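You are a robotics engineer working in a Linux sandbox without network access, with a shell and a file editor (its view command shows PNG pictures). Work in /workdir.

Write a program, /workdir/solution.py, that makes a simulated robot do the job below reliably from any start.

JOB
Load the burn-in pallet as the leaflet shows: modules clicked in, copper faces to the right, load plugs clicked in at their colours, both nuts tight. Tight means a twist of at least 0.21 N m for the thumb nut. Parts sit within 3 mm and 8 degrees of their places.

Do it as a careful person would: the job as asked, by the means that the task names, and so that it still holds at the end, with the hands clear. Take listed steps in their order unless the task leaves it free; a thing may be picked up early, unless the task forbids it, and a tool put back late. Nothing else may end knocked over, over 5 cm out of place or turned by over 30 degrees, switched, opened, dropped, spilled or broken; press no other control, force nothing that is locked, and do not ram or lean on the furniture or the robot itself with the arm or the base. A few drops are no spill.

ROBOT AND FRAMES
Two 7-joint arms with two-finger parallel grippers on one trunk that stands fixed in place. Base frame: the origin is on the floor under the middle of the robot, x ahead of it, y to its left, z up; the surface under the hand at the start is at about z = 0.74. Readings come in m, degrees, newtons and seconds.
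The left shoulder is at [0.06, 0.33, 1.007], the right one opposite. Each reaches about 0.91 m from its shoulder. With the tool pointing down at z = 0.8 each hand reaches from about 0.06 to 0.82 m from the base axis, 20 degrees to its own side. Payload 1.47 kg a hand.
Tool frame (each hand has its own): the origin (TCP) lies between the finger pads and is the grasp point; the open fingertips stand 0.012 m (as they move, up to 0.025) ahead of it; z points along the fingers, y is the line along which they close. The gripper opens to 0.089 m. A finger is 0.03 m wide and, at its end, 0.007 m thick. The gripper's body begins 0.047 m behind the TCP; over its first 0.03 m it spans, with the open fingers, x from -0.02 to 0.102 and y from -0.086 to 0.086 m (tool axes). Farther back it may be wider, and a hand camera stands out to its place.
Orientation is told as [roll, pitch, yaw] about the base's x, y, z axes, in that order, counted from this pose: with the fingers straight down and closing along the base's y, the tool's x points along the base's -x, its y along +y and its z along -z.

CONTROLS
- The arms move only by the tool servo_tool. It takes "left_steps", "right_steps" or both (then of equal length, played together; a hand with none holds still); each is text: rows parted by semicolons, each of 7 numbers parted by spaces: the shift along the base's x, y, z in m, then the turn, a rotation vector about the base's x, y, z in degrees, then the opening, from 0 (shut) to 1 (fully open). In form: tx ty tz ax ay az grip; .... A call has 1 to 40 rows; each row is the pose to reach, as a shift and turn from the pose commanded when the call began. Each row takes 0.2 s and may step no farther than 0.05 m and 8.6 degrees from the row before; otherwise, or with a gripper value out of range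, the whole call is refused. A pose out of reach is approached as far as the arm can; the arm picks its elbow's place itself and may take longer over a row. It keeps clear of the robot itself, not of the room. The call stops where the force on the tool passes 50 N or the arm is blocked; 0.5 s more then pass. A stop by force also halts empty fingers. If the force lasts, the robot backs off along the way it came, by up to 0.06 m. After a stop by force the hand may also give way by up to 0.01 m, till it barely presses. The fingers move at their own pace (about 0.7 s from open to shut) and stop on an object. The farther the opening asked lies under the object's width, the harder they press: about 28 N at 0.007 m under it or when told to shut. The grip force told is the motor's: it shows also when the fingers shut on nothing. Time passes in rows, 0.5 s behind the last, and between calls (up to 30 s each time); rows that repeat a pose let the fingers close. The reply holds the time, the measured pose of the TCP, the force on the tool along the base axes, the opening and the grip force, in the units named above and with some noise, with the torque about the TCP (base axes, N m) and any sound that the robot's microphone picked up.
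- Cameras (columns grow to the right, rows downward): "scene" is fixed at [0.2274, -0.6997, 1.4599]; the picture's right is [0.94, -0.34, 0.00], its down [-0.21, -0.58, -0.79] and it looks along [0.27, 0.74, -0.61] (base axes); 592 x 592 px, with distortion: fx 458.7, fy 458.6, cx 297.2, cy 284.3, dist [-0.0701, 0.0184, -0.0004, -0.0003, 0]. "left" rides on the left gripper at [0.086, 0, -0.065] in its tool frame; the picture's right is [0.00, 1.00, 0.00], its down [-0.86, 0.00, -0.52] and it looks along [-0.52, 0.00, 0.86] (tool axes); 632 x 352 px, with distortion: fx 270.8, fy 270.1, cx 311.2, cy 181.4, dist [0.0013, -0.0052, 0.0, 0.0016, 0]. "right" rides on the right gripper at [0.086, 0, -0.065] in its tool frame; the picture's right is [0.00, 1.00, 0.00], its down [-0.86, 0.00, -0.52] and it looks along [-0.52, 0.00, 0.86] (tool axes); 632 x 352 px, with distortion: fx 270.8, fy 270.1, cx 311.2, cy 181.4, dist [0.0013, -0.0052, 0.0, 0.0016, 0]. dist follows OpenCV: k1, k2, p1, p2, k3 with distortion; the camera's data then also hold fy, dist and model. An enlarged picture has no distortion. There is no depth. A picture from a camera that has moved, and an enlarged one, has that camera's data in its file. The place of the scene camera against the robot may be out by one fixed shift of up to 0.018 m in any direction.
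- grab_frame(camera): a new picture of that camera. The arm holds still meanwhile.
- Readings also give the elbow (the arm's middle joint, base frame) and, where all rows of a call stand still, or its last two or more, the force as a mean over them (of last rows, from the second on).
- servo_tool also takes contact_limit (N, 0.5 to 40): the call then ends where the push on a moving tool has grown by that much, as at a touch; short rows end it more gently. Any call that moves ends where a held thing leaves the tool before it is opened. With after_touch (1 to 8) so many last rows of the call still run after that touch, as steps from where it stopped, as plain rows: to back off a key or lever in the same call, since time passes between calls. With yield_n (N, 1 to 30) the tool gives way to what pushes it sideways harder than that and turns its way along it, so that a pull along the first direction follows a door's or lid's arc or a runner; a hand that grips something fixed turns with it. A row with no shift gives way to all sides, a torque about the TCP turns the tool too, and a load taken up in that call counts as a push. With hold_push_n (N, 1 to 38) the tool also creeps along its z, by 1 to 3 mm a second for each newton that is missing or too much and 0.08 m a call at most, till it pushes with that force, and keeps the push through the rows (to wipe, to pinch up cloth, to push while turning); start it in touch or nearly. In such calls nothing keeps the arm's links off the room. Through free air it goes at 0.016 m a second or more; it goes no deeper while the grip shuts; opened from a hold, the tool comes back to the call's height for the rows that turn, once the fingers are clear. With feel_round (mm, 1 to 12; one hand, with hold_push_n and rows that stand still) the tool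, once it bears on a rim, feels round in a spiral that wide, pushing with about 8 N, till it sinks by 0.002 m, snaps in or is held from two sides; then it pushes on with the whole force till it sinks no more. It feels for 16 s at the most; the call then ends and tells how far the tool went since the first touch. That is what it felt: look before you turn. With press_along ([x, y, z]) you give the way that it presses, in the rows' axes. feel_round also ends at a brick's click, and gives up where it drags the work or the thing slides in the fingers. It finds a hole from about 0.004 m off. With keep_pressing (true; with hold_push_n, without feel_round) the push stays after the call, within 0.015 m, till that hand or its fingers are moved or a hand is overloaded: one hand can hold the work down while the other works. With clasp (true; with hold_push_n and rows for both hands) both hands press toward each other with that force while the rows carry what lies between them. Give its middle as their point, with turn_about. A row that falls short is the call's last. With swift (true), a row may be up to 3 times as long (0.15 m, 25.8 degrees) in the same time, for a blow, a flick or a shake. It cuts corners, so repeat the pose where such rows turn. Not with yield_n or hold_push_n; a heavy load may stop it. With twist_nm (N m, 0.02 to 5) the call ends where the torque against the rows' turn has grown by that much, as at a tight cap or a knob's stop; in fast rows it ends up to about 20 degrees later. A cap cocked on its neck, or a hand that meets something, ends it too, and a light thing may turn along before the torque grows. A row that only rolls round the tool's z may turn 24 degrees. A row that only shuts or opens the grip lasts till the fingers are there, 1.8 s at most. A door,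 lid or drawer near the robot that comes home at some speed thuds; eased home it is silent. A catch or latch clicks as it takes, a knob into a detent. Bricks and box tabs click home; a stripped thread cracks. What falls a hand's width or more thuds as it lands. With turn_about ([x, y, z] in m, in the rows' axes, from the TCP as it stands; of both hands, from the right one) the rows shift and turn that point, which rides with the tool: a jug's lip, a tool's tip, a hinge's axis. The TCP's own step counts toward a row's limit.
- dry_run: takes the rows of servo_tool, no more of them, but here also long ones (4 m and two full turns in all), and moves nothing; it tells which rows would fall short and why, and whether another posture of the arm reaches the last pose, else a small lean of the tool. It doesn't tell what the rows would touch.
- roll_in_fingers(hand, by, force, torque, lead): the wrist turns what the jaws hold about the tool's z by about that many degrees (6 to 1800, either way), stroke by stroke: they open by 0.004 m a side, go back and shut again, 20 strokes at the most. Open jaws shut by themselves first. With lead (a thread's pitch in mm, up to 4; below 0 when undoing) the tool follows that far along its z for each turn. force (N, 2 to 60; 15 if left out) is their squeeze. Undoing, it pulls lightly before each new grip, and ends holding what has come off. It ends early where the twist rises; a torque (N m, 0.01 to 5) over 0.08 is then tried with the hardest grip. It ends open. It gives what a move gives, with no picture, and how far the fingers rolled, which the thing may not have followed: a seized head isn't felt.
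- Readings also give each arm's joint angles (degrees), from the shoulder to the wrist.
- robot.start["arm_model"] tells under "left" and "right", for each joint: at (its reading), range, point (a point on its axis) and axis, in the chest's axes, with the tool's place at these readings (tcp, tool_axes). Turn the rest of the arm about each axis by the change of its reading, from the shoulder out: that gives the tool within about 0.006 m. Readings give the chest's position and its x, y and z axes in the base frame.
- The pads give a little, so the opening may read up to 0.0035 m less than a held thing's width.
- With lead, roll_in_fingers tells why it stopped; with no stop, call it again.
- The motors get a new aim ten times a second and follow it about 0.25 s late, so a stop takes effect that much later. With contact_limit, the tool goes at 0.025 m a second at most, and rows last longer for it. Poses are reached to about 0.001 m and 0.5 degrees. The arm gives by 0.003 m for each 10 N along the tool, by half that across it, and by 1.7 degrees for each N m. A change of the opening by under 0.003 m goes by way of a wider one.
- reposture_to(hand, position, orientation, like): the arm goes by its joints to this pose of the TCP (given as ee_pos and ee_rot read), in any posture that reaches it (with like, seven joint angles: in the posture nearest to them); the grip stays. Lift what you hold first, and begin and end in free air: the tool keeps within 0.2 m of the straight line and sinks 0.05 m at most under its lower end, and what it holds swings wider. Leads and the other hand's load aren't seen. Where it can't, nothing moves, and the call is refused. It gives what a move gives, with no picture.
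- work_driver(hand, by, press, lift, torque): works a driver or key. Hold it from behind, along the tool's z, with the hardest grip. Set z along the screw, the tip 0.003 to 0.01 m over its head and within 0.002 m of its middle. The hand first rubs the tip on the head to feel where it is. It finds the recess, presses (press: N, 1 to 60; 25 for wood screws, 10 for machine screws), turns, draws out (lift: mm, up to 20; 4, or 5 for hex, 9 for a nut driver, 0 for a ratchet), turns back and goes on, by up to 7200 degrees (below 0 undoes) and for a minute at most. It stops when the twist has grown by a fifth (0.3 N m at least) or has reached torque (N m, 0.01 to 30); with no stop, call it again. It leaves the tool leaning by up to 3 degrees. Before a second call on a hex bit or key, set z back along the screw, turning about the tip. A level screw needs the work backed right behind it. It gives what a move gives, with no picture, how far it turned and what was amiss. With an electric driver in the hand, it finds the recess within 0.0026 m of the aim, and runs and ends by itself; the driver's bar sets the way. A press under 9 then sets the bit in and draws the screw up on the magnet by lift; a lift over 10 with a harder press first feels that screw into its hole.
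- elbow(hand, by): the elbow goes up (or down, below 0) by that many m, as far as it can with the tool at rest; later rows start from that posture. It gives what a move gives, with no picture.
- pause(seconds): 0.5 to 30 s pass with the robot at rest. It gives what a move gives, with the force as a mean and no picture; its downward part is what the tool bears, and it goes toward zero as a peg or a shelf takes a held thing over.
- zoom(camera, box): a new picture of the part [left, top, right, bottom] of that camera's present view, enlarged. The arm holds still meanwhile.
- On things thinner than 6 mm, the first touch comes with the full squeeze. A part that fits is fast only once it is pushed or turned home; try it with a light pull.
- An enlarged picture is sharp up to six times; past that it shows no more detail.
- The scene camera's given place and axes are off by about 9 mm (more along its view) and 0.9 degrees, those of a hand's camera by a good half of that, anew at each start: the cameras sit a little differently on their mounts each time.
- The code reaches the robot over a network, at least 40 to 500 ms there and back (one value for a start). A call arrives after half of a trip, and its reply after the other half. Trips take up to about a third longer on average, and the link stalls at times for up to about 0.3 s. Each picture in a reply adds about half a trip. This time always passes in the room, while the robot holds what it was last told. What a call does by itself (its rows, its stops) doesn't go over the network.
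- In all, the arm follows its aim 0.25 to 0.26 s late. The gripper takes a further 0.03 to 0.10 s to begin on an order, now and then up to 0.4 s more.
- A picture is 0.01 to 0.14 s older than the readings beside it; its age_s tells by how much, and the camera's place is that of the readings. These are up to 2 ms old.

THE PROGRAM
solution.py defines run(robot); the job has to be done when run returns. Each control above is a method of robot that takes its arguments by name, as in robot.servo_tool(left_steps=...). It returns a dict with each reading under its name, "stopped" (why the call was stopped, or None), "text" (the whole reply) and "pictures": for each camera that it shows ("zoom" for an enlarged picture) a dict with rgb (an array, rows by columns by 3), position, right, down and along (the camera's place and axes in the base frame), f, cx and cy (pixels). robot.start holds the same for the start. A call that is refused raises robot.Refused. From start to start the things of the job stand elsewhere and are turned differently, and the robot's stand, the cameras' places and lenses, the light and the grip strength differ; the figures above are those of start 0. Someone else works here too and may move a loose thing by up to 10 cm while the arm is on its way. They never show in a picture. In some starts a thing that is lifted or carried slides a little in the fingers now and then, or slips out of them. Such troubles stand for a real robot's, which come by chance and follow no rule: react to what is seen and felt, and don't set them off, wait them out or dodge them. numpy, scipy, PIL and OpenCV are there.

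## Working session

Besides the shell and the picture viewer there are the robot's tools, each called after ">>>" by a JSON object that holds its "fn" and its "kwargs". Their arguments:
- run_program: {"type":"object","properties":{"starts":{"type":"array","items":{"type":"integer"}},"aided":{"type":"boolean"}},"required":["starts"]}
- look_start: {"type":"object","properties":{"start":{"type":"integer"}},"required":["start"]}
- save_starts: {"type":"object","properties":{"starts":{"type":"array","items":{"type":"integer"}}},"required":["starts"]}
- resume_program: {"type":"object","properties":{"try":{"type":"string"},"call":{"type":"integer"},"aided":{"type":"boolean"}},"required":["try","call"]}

Start 0 reads:
time_s: 0.0
left_ee_pos: [0.3955, 0.3317, 1.0622]
left_ee_rot: [0.0, 0.0, 0.1]
left_force: [0.1, -0.5, 0.6]
left_ft_torque: [0.02, 0.04, 0.0]
left_gripper_width: 0.0888
left_grip_force: 0.0
left_joint angles: [60.7, -42.7, -42.2, 125.9, -27.1, 88.6, -152.3]
left_elbow: [0.0079, 0.499, 1.2481]
right_ee_pos: [0.3823, -0.0841, 1.0912]
right_ee_rot: [0.0, 0.0, 0.0]
right_force: [-0.7, -0.3, 0.7]
right_ft_torque: [-0.02, 0.0, 0.0]
right_gripper_width: 0.0888
right_grip_force: 0.1
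right_joint angles: [44.8, -14.2, -6.5, 111.2, -1.6, 82.8, -141.3]
right_elbow: [0.0495, -0.3485, 1.3042]
chest position: [-0.0001, 0.0, 1.0069]
chest axes: [[1.0, 0.0004, 0.0], [-0.0004, 1.0, 0.0], [0.0, 0.0, 1.0]]
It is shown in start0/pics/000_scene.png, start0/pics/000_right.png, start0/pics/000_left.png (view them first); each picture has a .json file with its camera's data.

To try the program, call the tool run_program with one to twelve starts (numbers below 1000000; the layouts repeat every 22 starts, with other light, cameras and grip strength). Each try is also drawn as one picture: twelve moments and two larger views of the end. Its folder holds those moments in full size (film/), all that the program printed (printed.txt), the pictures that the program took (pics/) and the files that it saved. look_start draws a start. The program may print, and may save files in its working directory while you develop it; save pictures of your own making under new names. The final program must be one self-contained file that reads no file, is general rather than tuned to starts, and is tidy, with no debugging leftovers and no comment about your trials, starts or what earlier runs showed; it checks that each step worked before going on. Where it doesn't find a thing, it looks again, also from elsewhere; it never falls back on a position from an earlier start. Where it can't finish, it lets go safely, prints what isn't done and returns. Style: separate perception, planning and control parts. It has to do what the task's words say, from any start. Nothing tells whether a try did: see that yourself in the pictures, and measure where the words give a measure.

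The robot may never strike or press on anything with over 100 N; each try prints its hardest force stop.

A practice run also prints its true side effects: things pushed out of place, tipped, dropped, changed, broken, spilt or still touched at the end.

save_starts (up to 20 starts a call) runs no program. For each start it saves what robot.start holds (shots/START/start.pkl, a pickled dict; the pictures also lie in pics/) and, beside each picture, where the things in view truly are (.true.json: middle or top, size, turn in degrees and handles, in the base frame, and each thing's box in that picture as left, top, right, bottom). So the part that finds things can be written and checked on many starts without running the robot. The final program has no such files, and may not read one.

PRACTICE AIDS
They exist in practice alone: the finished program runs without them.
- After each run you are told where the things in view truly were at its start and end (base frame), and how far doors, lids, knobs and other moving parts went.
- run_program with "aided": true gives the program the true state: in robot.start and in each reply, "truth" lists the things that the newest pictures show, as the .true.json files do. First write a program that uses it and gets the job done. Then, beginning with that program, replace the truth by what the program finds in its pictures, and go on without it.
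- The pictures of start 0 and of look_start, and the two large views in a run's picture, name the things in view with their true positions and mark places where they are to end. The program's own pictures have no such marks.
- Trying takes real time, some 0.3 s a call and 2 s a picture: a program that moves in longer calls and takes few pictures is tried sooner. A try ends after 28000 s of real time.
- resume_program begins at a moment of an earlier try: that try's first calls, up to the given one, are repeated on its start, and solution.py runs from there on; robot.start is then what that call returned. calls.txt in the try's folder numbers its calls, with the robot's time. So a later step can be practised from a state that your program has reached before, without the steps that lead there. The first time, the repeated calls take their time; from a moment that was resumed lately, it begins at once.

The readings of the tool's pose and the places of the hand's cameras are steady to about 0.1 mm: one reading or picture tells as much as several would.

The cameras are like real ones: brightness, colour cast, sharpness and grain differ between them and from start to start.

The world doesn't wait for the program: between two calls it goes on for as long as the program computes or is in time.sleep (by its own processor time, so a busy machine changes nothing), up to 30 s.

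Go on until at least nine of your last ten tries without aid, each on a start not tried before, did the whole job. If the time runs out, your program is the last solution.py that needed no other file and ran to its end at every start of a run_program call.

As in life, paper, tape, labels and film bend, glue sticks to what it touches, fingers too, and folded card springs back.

```bash
cd /workdir && ls -laR . | head -50 && nproc && free -g && python3 -c "import cv2, numpy, scipy; print(cv2.__version__, numpy.__version__, scipy.__version__)"; for f in start0/pics/*.json; do echo $f; cat $f; echo; done
```

```text
.:
total 16
drwxr-xr-x  4 agent agent 4096 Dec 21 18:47 .
drwxr-xr-x 22 root  root  4096 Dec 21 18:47 ..
drwxr-xr-x  2 agent agent 4096 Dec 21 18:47 pics
drwxr-xr-x  3 agent agent 4096 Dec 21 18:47 start0

./pics:
total 8
drwxr-xr-x 2 agent agent 4096 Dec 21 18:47 .
drwxr-xr-x 4 agent agent 4096 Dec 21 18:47 ..

./start0:
total 12
drwxr-xr-x 3 agent agent 4096 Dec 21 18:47 .
drwxr-xr-x 4 agent agent 4096 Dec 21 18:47 ..
drwxr-xr-x 2 agent agent 4096 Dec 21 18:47 pics

./start0/pics:
total 1068
drwxr-xr-x 2 agent agent   4096 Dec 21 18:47 .
drwxr-xr-x 3 agent agent   4096 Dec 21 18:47 ..
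-rw-r--r-- 1 agent agent    272 Jan  1  1970 000_left.json
-rw-r--r-- 1 agent agent 296354 Jan  1  1970 000_left.png
-rw-r--r-- 1 agent agent    272 Jan  1  1970 000_right.json
-rw-r--r-- 1 agent agent 302920 Jan  1  1970 000_right.png
-rw-r--r-- 1 agent agent    277 Jan  1  1970 000_scene.json
-rw-r--r-- 1 agent agent 467043 Jan  1  1970 000_scene.png
2
               total        used        free      shared  buff/cache   available
Mem:               3           0           3           0           0           3
Swap:              0           0           0
4.12.0 2.3.5 1.16.1
start0/pics/000_left.json
{"position": [0.3091, 0.3312, 1.1262], "right": [-0.0004, 1.0, -0.0005], "down": [0.8565, 0.0005, 0.5162], "along": [0.5162, -0.0003, -0.8565], "f": 270.8, "cx": 311.2, "cy": 181.4, "fy": 270.1, "dist": [0.0013, -0.0052, 0.0, 0.0016, 0], "model": "radial", "age_s": 0.026}
start0/pics/000_right.json
{"position": [0.2963, -0.0843, 1.1558], "right": [0.0001, 1.0, -0.0004], "down": [0.8562, 0.0001, 0.5166], "along": [0.5166, -0.0003, -0.8562], "f": 270.8, "cx": 311.2, "cy": 181.4, "fy": 270.1, "dist": [0.0013, -0.0052, 0.0, 0.0016, 0], "model": "radial", "age_s": 0.025}
start0/pics/000_scene.json
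{"position": [0.2274, -0.6997, 1.4599], "right": [0.9417, -0.3365, 0.0], "down": [-0.207, -0.5792, -0.7885], "along": [0.2653, 0.7425, -0.615], "f": 458.7, "cx": 297.2, "cy": 284.3, "fy": 458.6, "dist": [-0.0701, 0.0184, -0.0004, -0.0003, 0], "model": "radial", "age_s": 0.042}
```

View /workdir/start0/pics/000_scene.png

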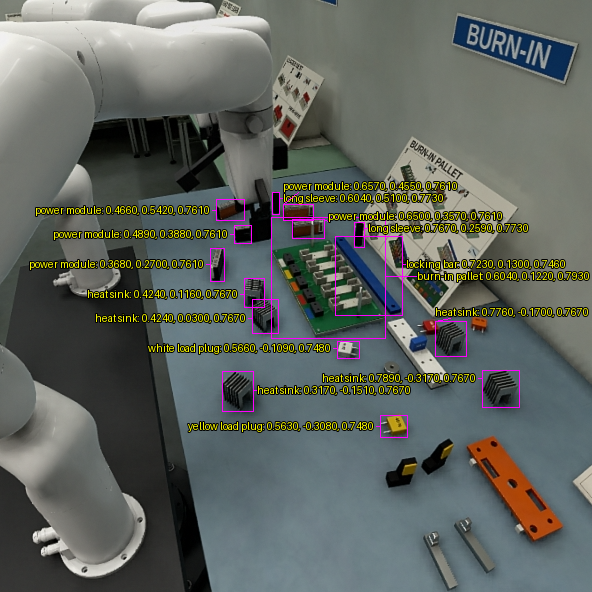

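View /workdir/start0/pics/000_right.png

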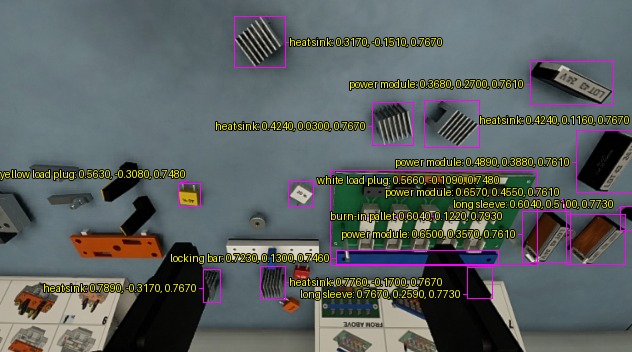

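View /workdir/start0/pics/000_left.png

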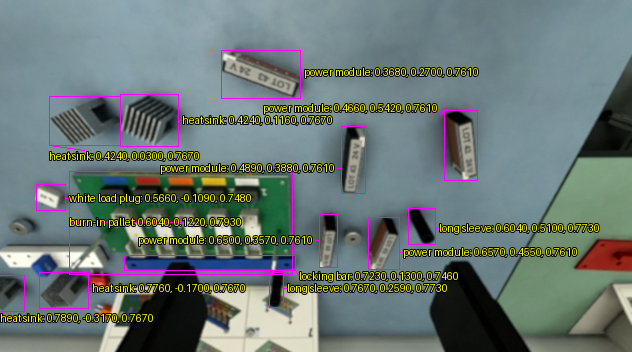

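>>> {"fn": "save_starts", "kwargs": {"starts": [0,1,2,3,4,5,6,7,8,9,10,11,12,13,14,15,16,17,18,19]}}

```text
shots/0: start.pkl, pics/000_scene.true.json, pics/000_right.true.json, pics/000_left.true.json
shots/1: start.pkl, pics/000_scene.true.json, pics/000_right.true.json, pics/000_left.true.json
shots/2: start.pkl, pics/000_scene.true.json, pics/000_right.true.json, pics/000_left.true.json
shots/3: start.pkl, pics/000_scene.true.json, pics/000_right.true.json, pics/000_left.true.json
shots/4: start.pkl, pics/000_scene.true.json, pics/000_right.true.json, pics/000_left.true.json
shots/5: start.pkl, pics/000_scene.true.json, pics/000_right.true.json, pics/000_left.true.json
shots/6: start.pkl, pics/000_scene.true.json, pics/000_right.true.json, pics/000_left.true.json
shots/7: start.pkl, pics/000_scene.true.json, pics/000_right.true.json, pics/000_left.true.json
shots/8: start.pkl, pics/000_scene.true.json, pics/000_right.true.json, pics/000_left.true.json
shots/9: start.pkl, pics/000_scene.true.json, pics/000_right.true.json, pics/000_left.true.json
shots/10: start.pkl, pics/000_scene.true.json, pics/000_right.true.json, pics/000_left.true.json
shots/11: start.pkl, pics/000_scene.true.json, pics/000_right.true.json, pics/000_left.true.json
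shots/12: start.pkl, pics/000_scene.true.json, pics/000_right.true.json, pics/000_left.true.json
shots/13: start.pkl, pics/000_scene.true.json, pics/000_right.true.json, pics/000_left.true.json
shots/14: start.pkl, pics/000_scene.true.json, pics/000_right.true.json, pics/000_left.true.json
shots/15: start.pkl, pics/000_scene.true.json, pics/000_right.true.json, pics/000_left.true.json
shots/16: start.pkl, pics/000_scene.true.json, pics/000_right.true.json, pics/000_left.true.json
shots/17: start.pkl, pics/000_scene.true.json, pics/000_right.true.json, pics/000_left.true.json
shots/18: start.pkl, pics/000_scene.true.json, pics/000_right.true.json, pics/000_left.true.json
shots/19: start.pkl, pics/000_scene.true.json, pics/000_right.true.json, pics/000_left.true.json
```

```bash
cd /workdir && ls -R shots | head -40; cat shots/0/pics/*scene*.true.json
```

```text
shots:
0
1
10
11
12
13
14
15
16
17
18
19
2
3
4
5
6
7
8
9

shots/0:
pics
start.pkl

shots/0/pics:
000_left.json
000_left.png
000_left.true.json
000_right.json
000_right.png
000_right.true.json
000_scene.json
000_scene.png
000_scene.true.json

shots/1:
pics
start.pkl
{"time_s": 0.0, "things": [{"name": "burn-in pallet", "centre": [0.604, 0.122, 0.793], "size": [0.34, 0.17, 0.106], "yaw": -91.0, "tilt": 0, "foot_top_z": [0.74, 0.846], "box": [271, 217, 385, 338]}, {"name": "locking bar", "centre": [0.723, 0.13, 0.746], "size": [0.33, 0.028, 0.012], "yaw": -90.0, "tilt": 0, "foot_top_z": [0.74, 0.752], "box": [335, 236, 402, 315]}, {"name": "heat sink", "centre": [0.424, 0.116, 0.767], "size": [0.038, 0.041, 0.054], "yaw": -30.0, "tilt": 0, "foot_top_z": [0.74, 0.794], "box": [244, 278, 264, 307]}, {"name": "heat sink", "centre": [0.424, 0.03, 0.767], "size": [0.038, 0.041, 0.054], "yaw": -160.0, "tilt": 0, "foot_top_z":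 [0.74, 0.794], "box": [252, 299, 278, 333]}, {"name": "heat sink", "centre": [0.317, -0.151, 0.767], "size": [0.038, 0.041, 0.054], "yaw": 35.0, "tilt": 0, "foot_top_z": [0.74, 0.794], "box": [222, 371, 253, 411]}, {"name": "heat sink", "centre": [0.789, -0.317, 0.767], "size": [0.038, 0.041, 0.054], "yaw": 173.0, "tilt": 0, "foot_top_z": [0.74, 0.794], "box": [482, 370, 519, 407]}, {"name": "heat sink", "centre": [0.776, -0.17, 0.767], "size": [0.038, 0.041, 0.054], "yaw": -174.0, "tilt": 0, "foot_top_z": [0.74, 0.794], "box": [435, 321, 466, 356]}, {"name": "long sleeve", "centre": [0.604, 0.51, 0.773], "size": [0.022, 0.022, 0.066], "yaw": -125.0, "tilt": 0, "foot_top_z": [0.74, 0.806], "box": [272, 192, 279, 214]}, {"name": "long sleeve", "centre": [0.767, 0.259, 0.773], "size": [0.022, 0.022, 0.066], "yaw": 113.0, "tilt": 0, "foot_top_z": [0.74, 0.806], "box": [354, 222, 364, 247]}, {"name": "power module", "centre": [0.368, 0.27, 0.761], "size": [0.02, 0.09, 0.042], "yaw": 160.0, "tilt": 0, "foot_top_z": [0.74, 0.782], "box": [210, 248, 224, 281]}, {"name": "power module", "centre": [0.489, 0.388, 0.761], "size": [0.02, 0.09, 0.042], "yaw": 87.0, "tilt": 0, "foot_top_z": [0.74, 0.782], "box": [234, 225, 251, 243]}, {"name": "power module", "centre": [0.466, 0.542, 0.761], "size": [0.02, 0.09, 0.042], "yaw": -68.0, "tilt": 0, "foot_top_z": [0.74, 0.782], "box": [216, 199, 244, 220]}, {"name": "power module", "centre": [0.65, 0.357, 0.761], "size": [0.02, 0.09, 0.042], "yaw": -95.0, "tilt": 0, "foot_top_z": [0.74, 0.782], "box": [292, 219, 324, 238]}, {"name": "power module", "centre": [0.657, 0.455, 0.761], "size": [0.02, 0.09, 0.042], "yaw": -101.0, "tilt": 0, "foot_top_z": [0.74, 0.782], "box": [283, 204, 313, 220]}, {"name": "white load plug", "centre": [0.566,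 -0.109, 0.748], "size": [0.032, 0.016, 0.042], "yaw": -125.0, "tilt": 90, "foot_top_z": [0.74, 0.756], "box": [337, 341, 359, 358]}, {"name": "yellow load plug", "centre": [0.563, -0.308, 0.748], "size": [0.032, 0.016, 0.042], "yaw": 82.0, "tilt": 90, "foot_top_z": [0.74, 0.756], "box": [380, 415, 407, 437]}]}
```

```bash
cd /workdir && python3 -c "
import pickle, numpy as np
s=pickle.load(open('shots/0/start.pkl','rb'))
def show(d,ind=0):
    for k,v in d.items():
        if isinstance(v,dict): print(' '*ind+str(k)); show(v,ind+2)
        elif isinstance(v,np.ndarray): print(' '*ind+str(k),v.shape,v.dtype, v if v.size<10 else '')
        else: print(' '*ind+str(k),repr(v)[:1500])
show(s)
"
python3 -c "
from PIL import Image
im=Image.open('/workdir/shots/0/pics/000_scene.png'); im.resize((1184,1184),Image.LANCZOS).save('/tmp/a.png')
"
```

```text
stopped None
text 'time_s: 0.0\nleft_ee_pos: [0.3955, 0.3317, 1.0622]\nleft_ee_rot: [0.0, 0.0, 0.1]\nleft_force: [0.1, -0.5, 0.6]\nleft_ft_torque: [0.02, 0.04, 0.0]\nleft_gripper_width: 0.0888\nleft_grip_force: 0.0\nleft_joint angles: [60.7, -42.7, -42.2, 125.9, -27.1, 88.6, -152.3]\nleft_elbow: [0.0079, 0.499, 1.2481]\nright_ee_pos: [0.3823, -0.0841, 1.0912]\nright_ee_rot: [0.0, 0.0, 0.0]\nright_force: [-0.7, -0.3, 0.7]\nright_ft_torque: [-0.02, 0.0, 0.0]\nright_gripper_width: 0.0888\nright_grip_force: 0.1\nright_joint angles: [44.8, -14.2, -6.5, 111.2, -1.6, 82.8, -141.3]\nright_elbow: [0.0495, -0.3485, 1.3042]\nchest position: [-0.0001, 0.0, 1.0069]\nchest axes: [[1.0, 0.0004, 0.0], [-0.0004, 1.0, 0.0], [0.0, 0.0, 1.0]]'
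time_s 0.0
left_ee_pos [0.3955, 0.3317, 1.0622]
left_ee_rot [0.0, 0.0, 0.1]
left_force [0.1, -0.5, 0.6]
left_ft_torque [0.02, 0.04, 0.0]
left_gripper_width 0.0888
left_grip_force 0.0
left_joint angles [60.7, -42.7, -42.2, 125.9, -27.1, 88.6, -152.3]
left_elbow [0.0079, 0.499, 1.2481]
right_ee_pos [0.3823, -0.0841, 1.0912]
right_ee_rot [0.0, 0.0, 0.0]
right_force [-0.7, -0.3, 0.7]
right_ft_torque [-0.02, 0.0, 0.0]
right_gripper_width 0.0888
right_grip_force 0.1
right_joint angles [44.8, -14.2, -6.5, 111.2, -1.6, 82.8, -141.3]
right_elbow [0.0495, -0.3485, 1.3042]
chest position [-0.0001, 0.0, 1.0069]
chest axes [[1.0, 0.0004, 0.0], [-0.0004, 1.0, 0.0], [0.0, 0.0, 1.0]]
pictures
  scene
    position (3,) float64 [ 0.2274 -0.6997  1.4599]
    right (3,) float64 [ 0.9417 -0.3365  0.    ]
    down (3,) float64 [-0.207  -0.5792 -0.7885]
    along (3,) float64 [ 0.2653  0.7425 -0.615 ]
    f 458.7
    cx 297.2
    cy 284.3
    fy 458.6
    dist (5,) float64 [-0.0701  0.0184 -0.0004 -0.0003  0.    ]
    model 'radial'
    age_s 0.042
    rgb (592, 592, 3) uint8 
  right
    position (3,) float64 [ 0.2963 -0.0843  1.1558]
    right (3,) float64 [ 1.e-04  1.e+00 -4.e-04]
    down (3,) float64 [8.562e-01 1.000e-04 5.166e-01]
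    along (3,) float64 [ 5.166e-01 -3.000e-04 -8.562e-01]
    f 270.8
    cx 311.2
    cy 181.4
    fy 270.1
    dist (5,) float64 [ 0.0013 -0.0052  0.      0.0016  0.    ]
    model 'radial'
    age_s 0.025
    rgb (352, 632, 3) uint8 
  left
    position (3,) float64 [0.3091 0.3312 1.1262]
    right (3,) float64 [-4.e-04  1.e+00 -5.e-04]
    down (3,) float64 [8.565e-01 5.000e-04 5.162e-01]
    along (3,) float64 [ 5.162e-01 -3.000e-04 -8.565e-01]
    f 270.8
    cx 311.2
    cy 181.4
    fy 270.1
    dist (5,) float64 [ 0.0013 -0.0052  0.      0.0016  0.    ]
    model 'radial'
    age_s 0.026
    rgb (352, 632, 3) uint8 
arm_model
  left
    at [60.67, -42.69, -42.22, 125.94, -27.09, 88.6, -152.27]
    range [[-175.0, 175.0], [-116.0, 118.0], [-175.0, 175.0], [-3.0, 181.0], [-175.0, 175.0], [-95.0, 178.0], [-175.0, 175.0]]
    point [[0.06, 0.33, 0.0], [0.06, 0.33, 0.0], [-0.0373, 0.5032, 0.2154], [0.0074, 0.4956, 0.2417], [0.3285, 0.3669, 0.3022], [0.3285, 0.3669, 0.3022], [0.3958, 0.3316, 0.2051]]
    axis [[0.0, 0.0, -1.0], [0.8718, 0.4899, 0.0], [0.3322, -0.5911, -0.735], [0.4037, 0.7934, -0.4556], [-0.8852, 0.4646, 0.0249], [0.4648, 0.8854, -0.0004], [0.0005, 0.0002, 1.0]]
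    slides [False, False, False, False, False, False, False]
    tcp [0.3957, 0.3315, 0.0554]
    tool_axes [[-1.0, -0.0007, 0.0005], [-0.0007, 1.0, -0.0002], [-0.0005, -0.0002, -1.0]]
  right
    at [44.8, -14.18, -6.46, 111.25, -1.59, 82.85, -141.29]
    range [[-175.0, 175.0], [-116.0, 118.0], [-175.0, 175.0], [-3.0, 181.0], [-175.0, 175.0], [-95.0, 178.0], [-175.0, 175.0]]
    point [[0.06, -0.33, 0.0], [0.06, -0.33, 0.0], [0.0091, -0.3806, 0.2841], [0.0491, -0.3491, 0.2969], [0.3231, -0.1321, 0.3311], [0.3231, -0.1321, 0.3311], [0.3824, -0.0846, 0.2341]]
    axis [[0.0, 0.0, 1.0], [-0.7046, 0.7096, 0.0], [-0.1738, -0.1726, 0.9695], [-0.6228, 0.7819, 0.0276], [0.774, 0.6209, -0.1245], [-0.6257, 0.78, -0.0001], [0.0, -0.0001, -1.0]]
    slides [False, False, False, False, False, False, False]
    tcp [0.3824, -0.0846, 0.0843]
    tool_axes [[-1.0, -0.0004, 0.0], [-0.0004, 1.0, -0.0001], [0.0, -0.0001, -1.0]]
```

View /tmp/a.png

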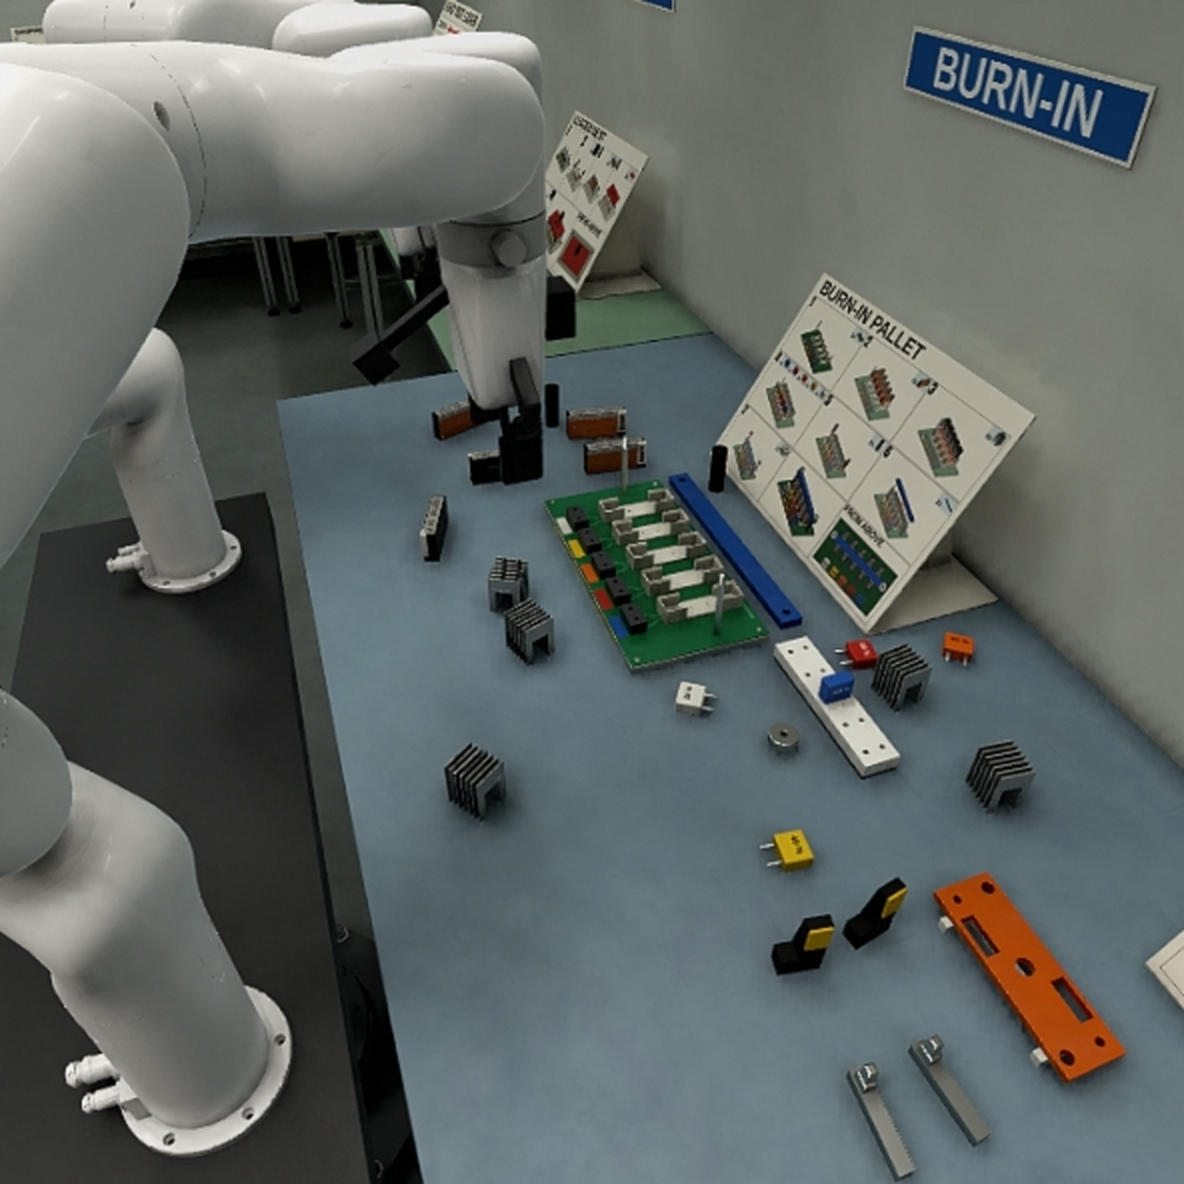

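```bash
cd /workdir && python3 -c "
from PIL import Image
for g in range(2):
    M=Image.new('RGB',(592*3,592*3))
    for i in range(9):
        im=Image.open(f'shots/{g*9+i+1}/pics/000_scene.png'); M.paste(im,(592*(i%3),592*(i//3)))
    M.save(f'/tmp/m{g}.png')
"
cat > solution.py <<'EOF'
import numpy as np, pickle
from PIL import Image
def run(robot):
    r = robot.zoom(camera='scene', box=[350,130,530,320])
    print(r['text'], r['pictures']['zoom']['rgb'].shape, {k:v for k,v in r['pictures']['zoom'].items() if k!='rgb'})
    robot.zoom(camera='scene', box=[380,135,480,235])
    robot.zoom(camera='scene', box=[420,170,520,270])
    robot.zoom(camera='scene', box=[355,170,455,270])
    robot.zoom(camera='scene', box=[380,220,480,320])
    robot.zoom(camera='scene', box=[265,210,405,350])
    robot.zoom(camera='scene', box=[370,300,510,440])
EOF
```

```text
(no output)
```

View /tmp/m0.png

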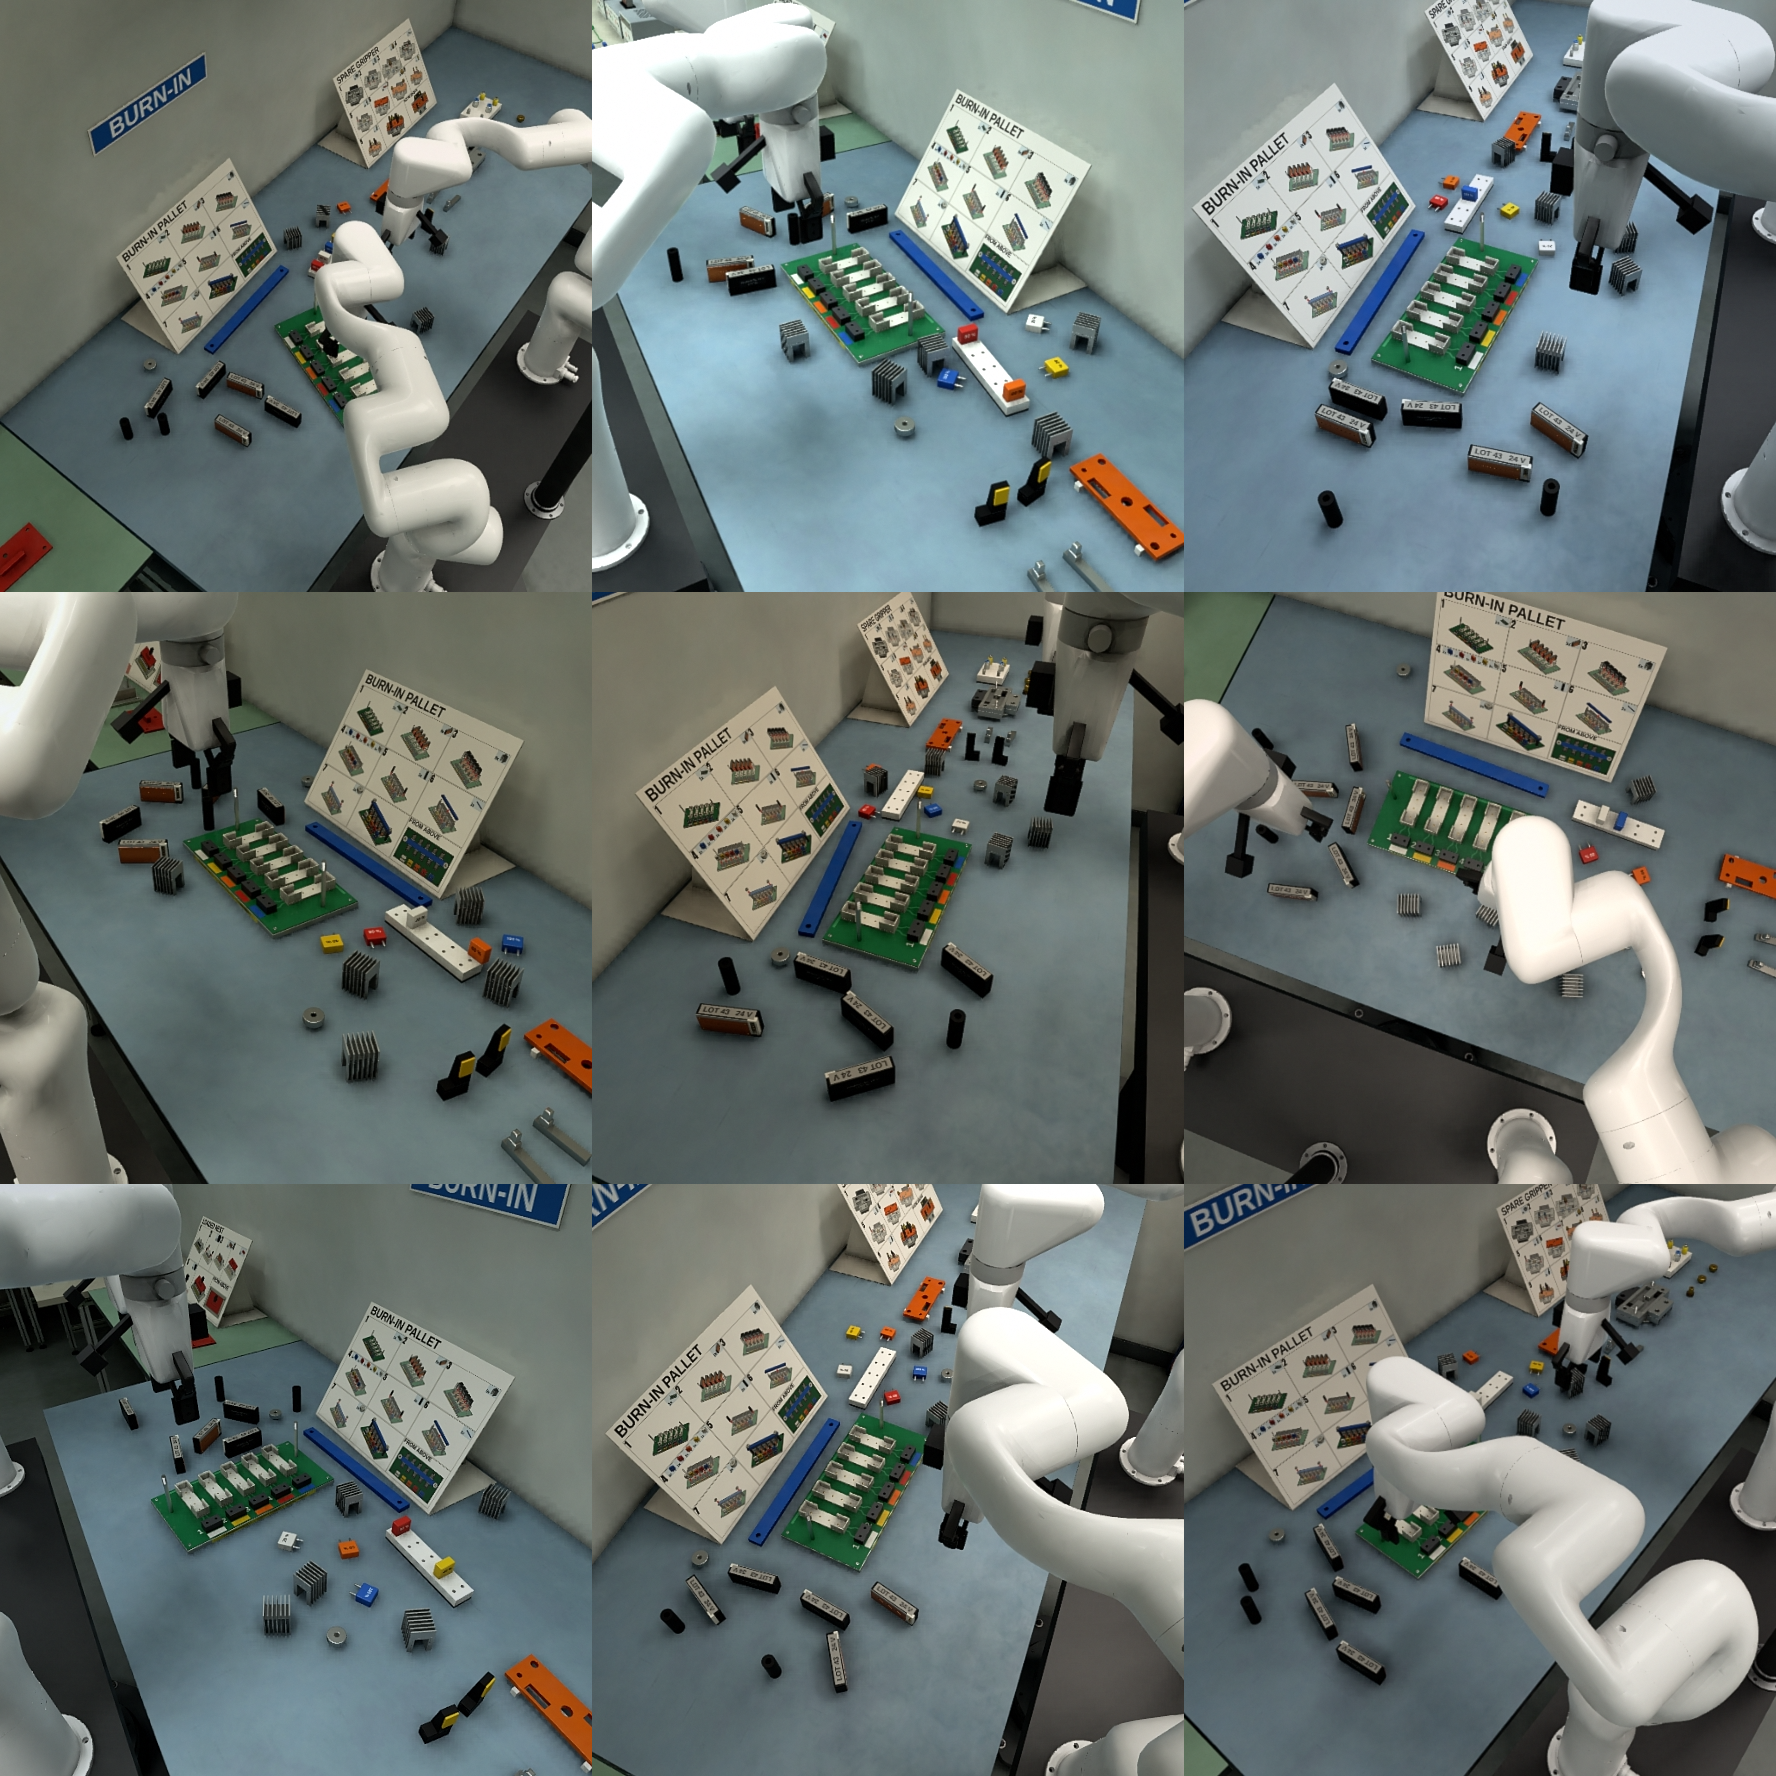

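>>> {"fn": "run_program", "kwargs": {"starts": [0], "aided": true}}

```text
start 0: the program ran to its end; ended at 2 s after 7 calls; force stops 0; side effects: none; picture: runs/002_start0/film.png
truly, at the start (base frame, m): burn-in pallet middle [0.604, 0.122, 0.793], turned -91.0 degrees; locking bar middle [0.723, 0.13, 0.746], turned -90.0 degrees; heat sink middle [0.424, 0.116, 0.767], turned -30.0 degrees; heat sink middle [0.424, 0.03, 0.767], turned -160.0 degrees; heat sink middle [0.317, -0.151, 0.767], turned 35.0 degrees; heat sink middle [0.789, -0.317, 0.767], turned 173.0 degrees; heat sink middle [0.776, -0.17, 0.767], turned -174.0 degrees; long sleeve middle [0.604, 0.51, 0.773], turned -125.0 degrees; long sleeve middle [0.767, 0.259, 0.773], turned 113.0 degrees; power module middle [0.368, 0.27, 0.761], turned 160.0 degrees; power module middle [0.489, 0.388, 0.761], turned 87.0 degrees; power module middle [0.466, 0.542, 0.761], turned -68.0 degrees; power module middle [0.65, 0.357, 0.761], turned -95.0 degrees; power module middle [0.657, 0.455, 0.761], turned -101.0 degrees; white load plug middle [0.566, -0.109, 0.748], turned -125.0 degrees; yellow load plug middle [0.563, -0.308, 0.748], turned 82.0 degrees
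truly, at the end (base frame, m): burn-in pallet middle [0.604, 0.122, 0.793], turned -91.0 degrees; locking bar middle [0.723, 0.13, 0.746], turned -90.0 degrees; heat sink middle [0.424, 0.116, 0.767], turned -30.0 degrees; heat sink middle [0.424, 0.03, 0.767], turned -160.0 degrees; heat sink middle [0.317, -0.151, 0.767], turned 35.0 degrees; heat sink middle [0.789, -0.317, 0.767], turned 173.0 degrees; heat sink middle [0.776, -0.17, 0.767], turned -174.0 degrees; long sleeve middle [0.604, 0.51, 0.773], turned -125.0 degrees; long sleeve middle [0.767, 0.259, 0.773], turned 113.0 degrees; power module middle [0.368, 0.27, 0.761], turned 160.0 degrees; power module middle [0.489, 0.388, 0.761], turned 87.0 degrees; power module middle [0.466, 0.542, 0.761], turned -68.0 degrees; power module middle [0.65, 0.357, 0.761], turned -95.0 degrees; power module middle [0.657, 0.455, 0.761], turned -101.0 degrees; white load plug middle [0.566, -0.109, 0.748], turned -125.0 degrees; yellow load plug middle [0.563, -0.308, 0.748], turned 82.0 degrees
3.04 times; it has an f, cx and cy of its own (592, 592, 3) {'position': array([ 0.2274, -0.6997,  1.4599]), 'right': array([ 0.9417, -0.3365,  0.    ]), 'down': array([-0.207 , -0.5792, -0.7885]), 'along': array([ 0.2653,  0.7425, -0.615 ]), 'f': 1396.0, 'cx': -147.9, 'cy': 481.1, 'age_s': 0.051}
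```

```bash
cd /workdir && ls -R runs | head -50; cat runs/002_start0/calls.txt; python3 -c "
from PIL import Image
import glob
fs=sorted(glob.glob('runs/002_start0/pics/*zoom*.png'));print(fs)
M=Image.new('RGB',(592*3,592*2))
for i,f in enumerate(fs[1:7]):
    M.paste(Image.open(f),(592*(i%3),592*(i//3)))
M.save('/tmp/m.png')
"
```

```text
runs:
002_start0

runs/002_start0:
calls.txt
film
film.png
pics
printed.txt
solution.py

runs/002_start0/film:
00_0s.png
01_0s.png
02_0s.png
03_0s.png
04_0s.png
05_0s.png
06_2s.png
07_2s.png
08_2s.png
09_2s.png
10_2s.png
11_2s.png

runs/002_start0/pics:
000_left.json
000_left.png
000_right.json
000_right.png
000_scene.json
000_scene.png
001_zoom.json
001_zoom.png
002_zoom.json
002_zoom.png
003_zoom.json
003_zoom.png
004_zoom.json
004_zoom.png
005_zoom.json
005_zoom.png
006_zoom.json
006_zoom.png
007_zoom.json
007_zoom.png
1 0.1 s zoom
2 0.4 s zoom
3 0.6 s zoom
4 0.8 s zoom
5 1.1 s zoom
6 1.3 s zoom
7 1.5 s zoom
['runs/002_start0/pics/001_zoom.png', 'runs/002_start0/pics/002_zoom.png', 'runs/002_start0/pics/003_zoom.png', 'runs/002_start0/pics/004_zoom.png', 'runs/002_start0/pics/005_zoom.png', 'runs/002_start0/pics/006_zoom.png', 'runs/002_start0/pics/007_zoom.png']
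```

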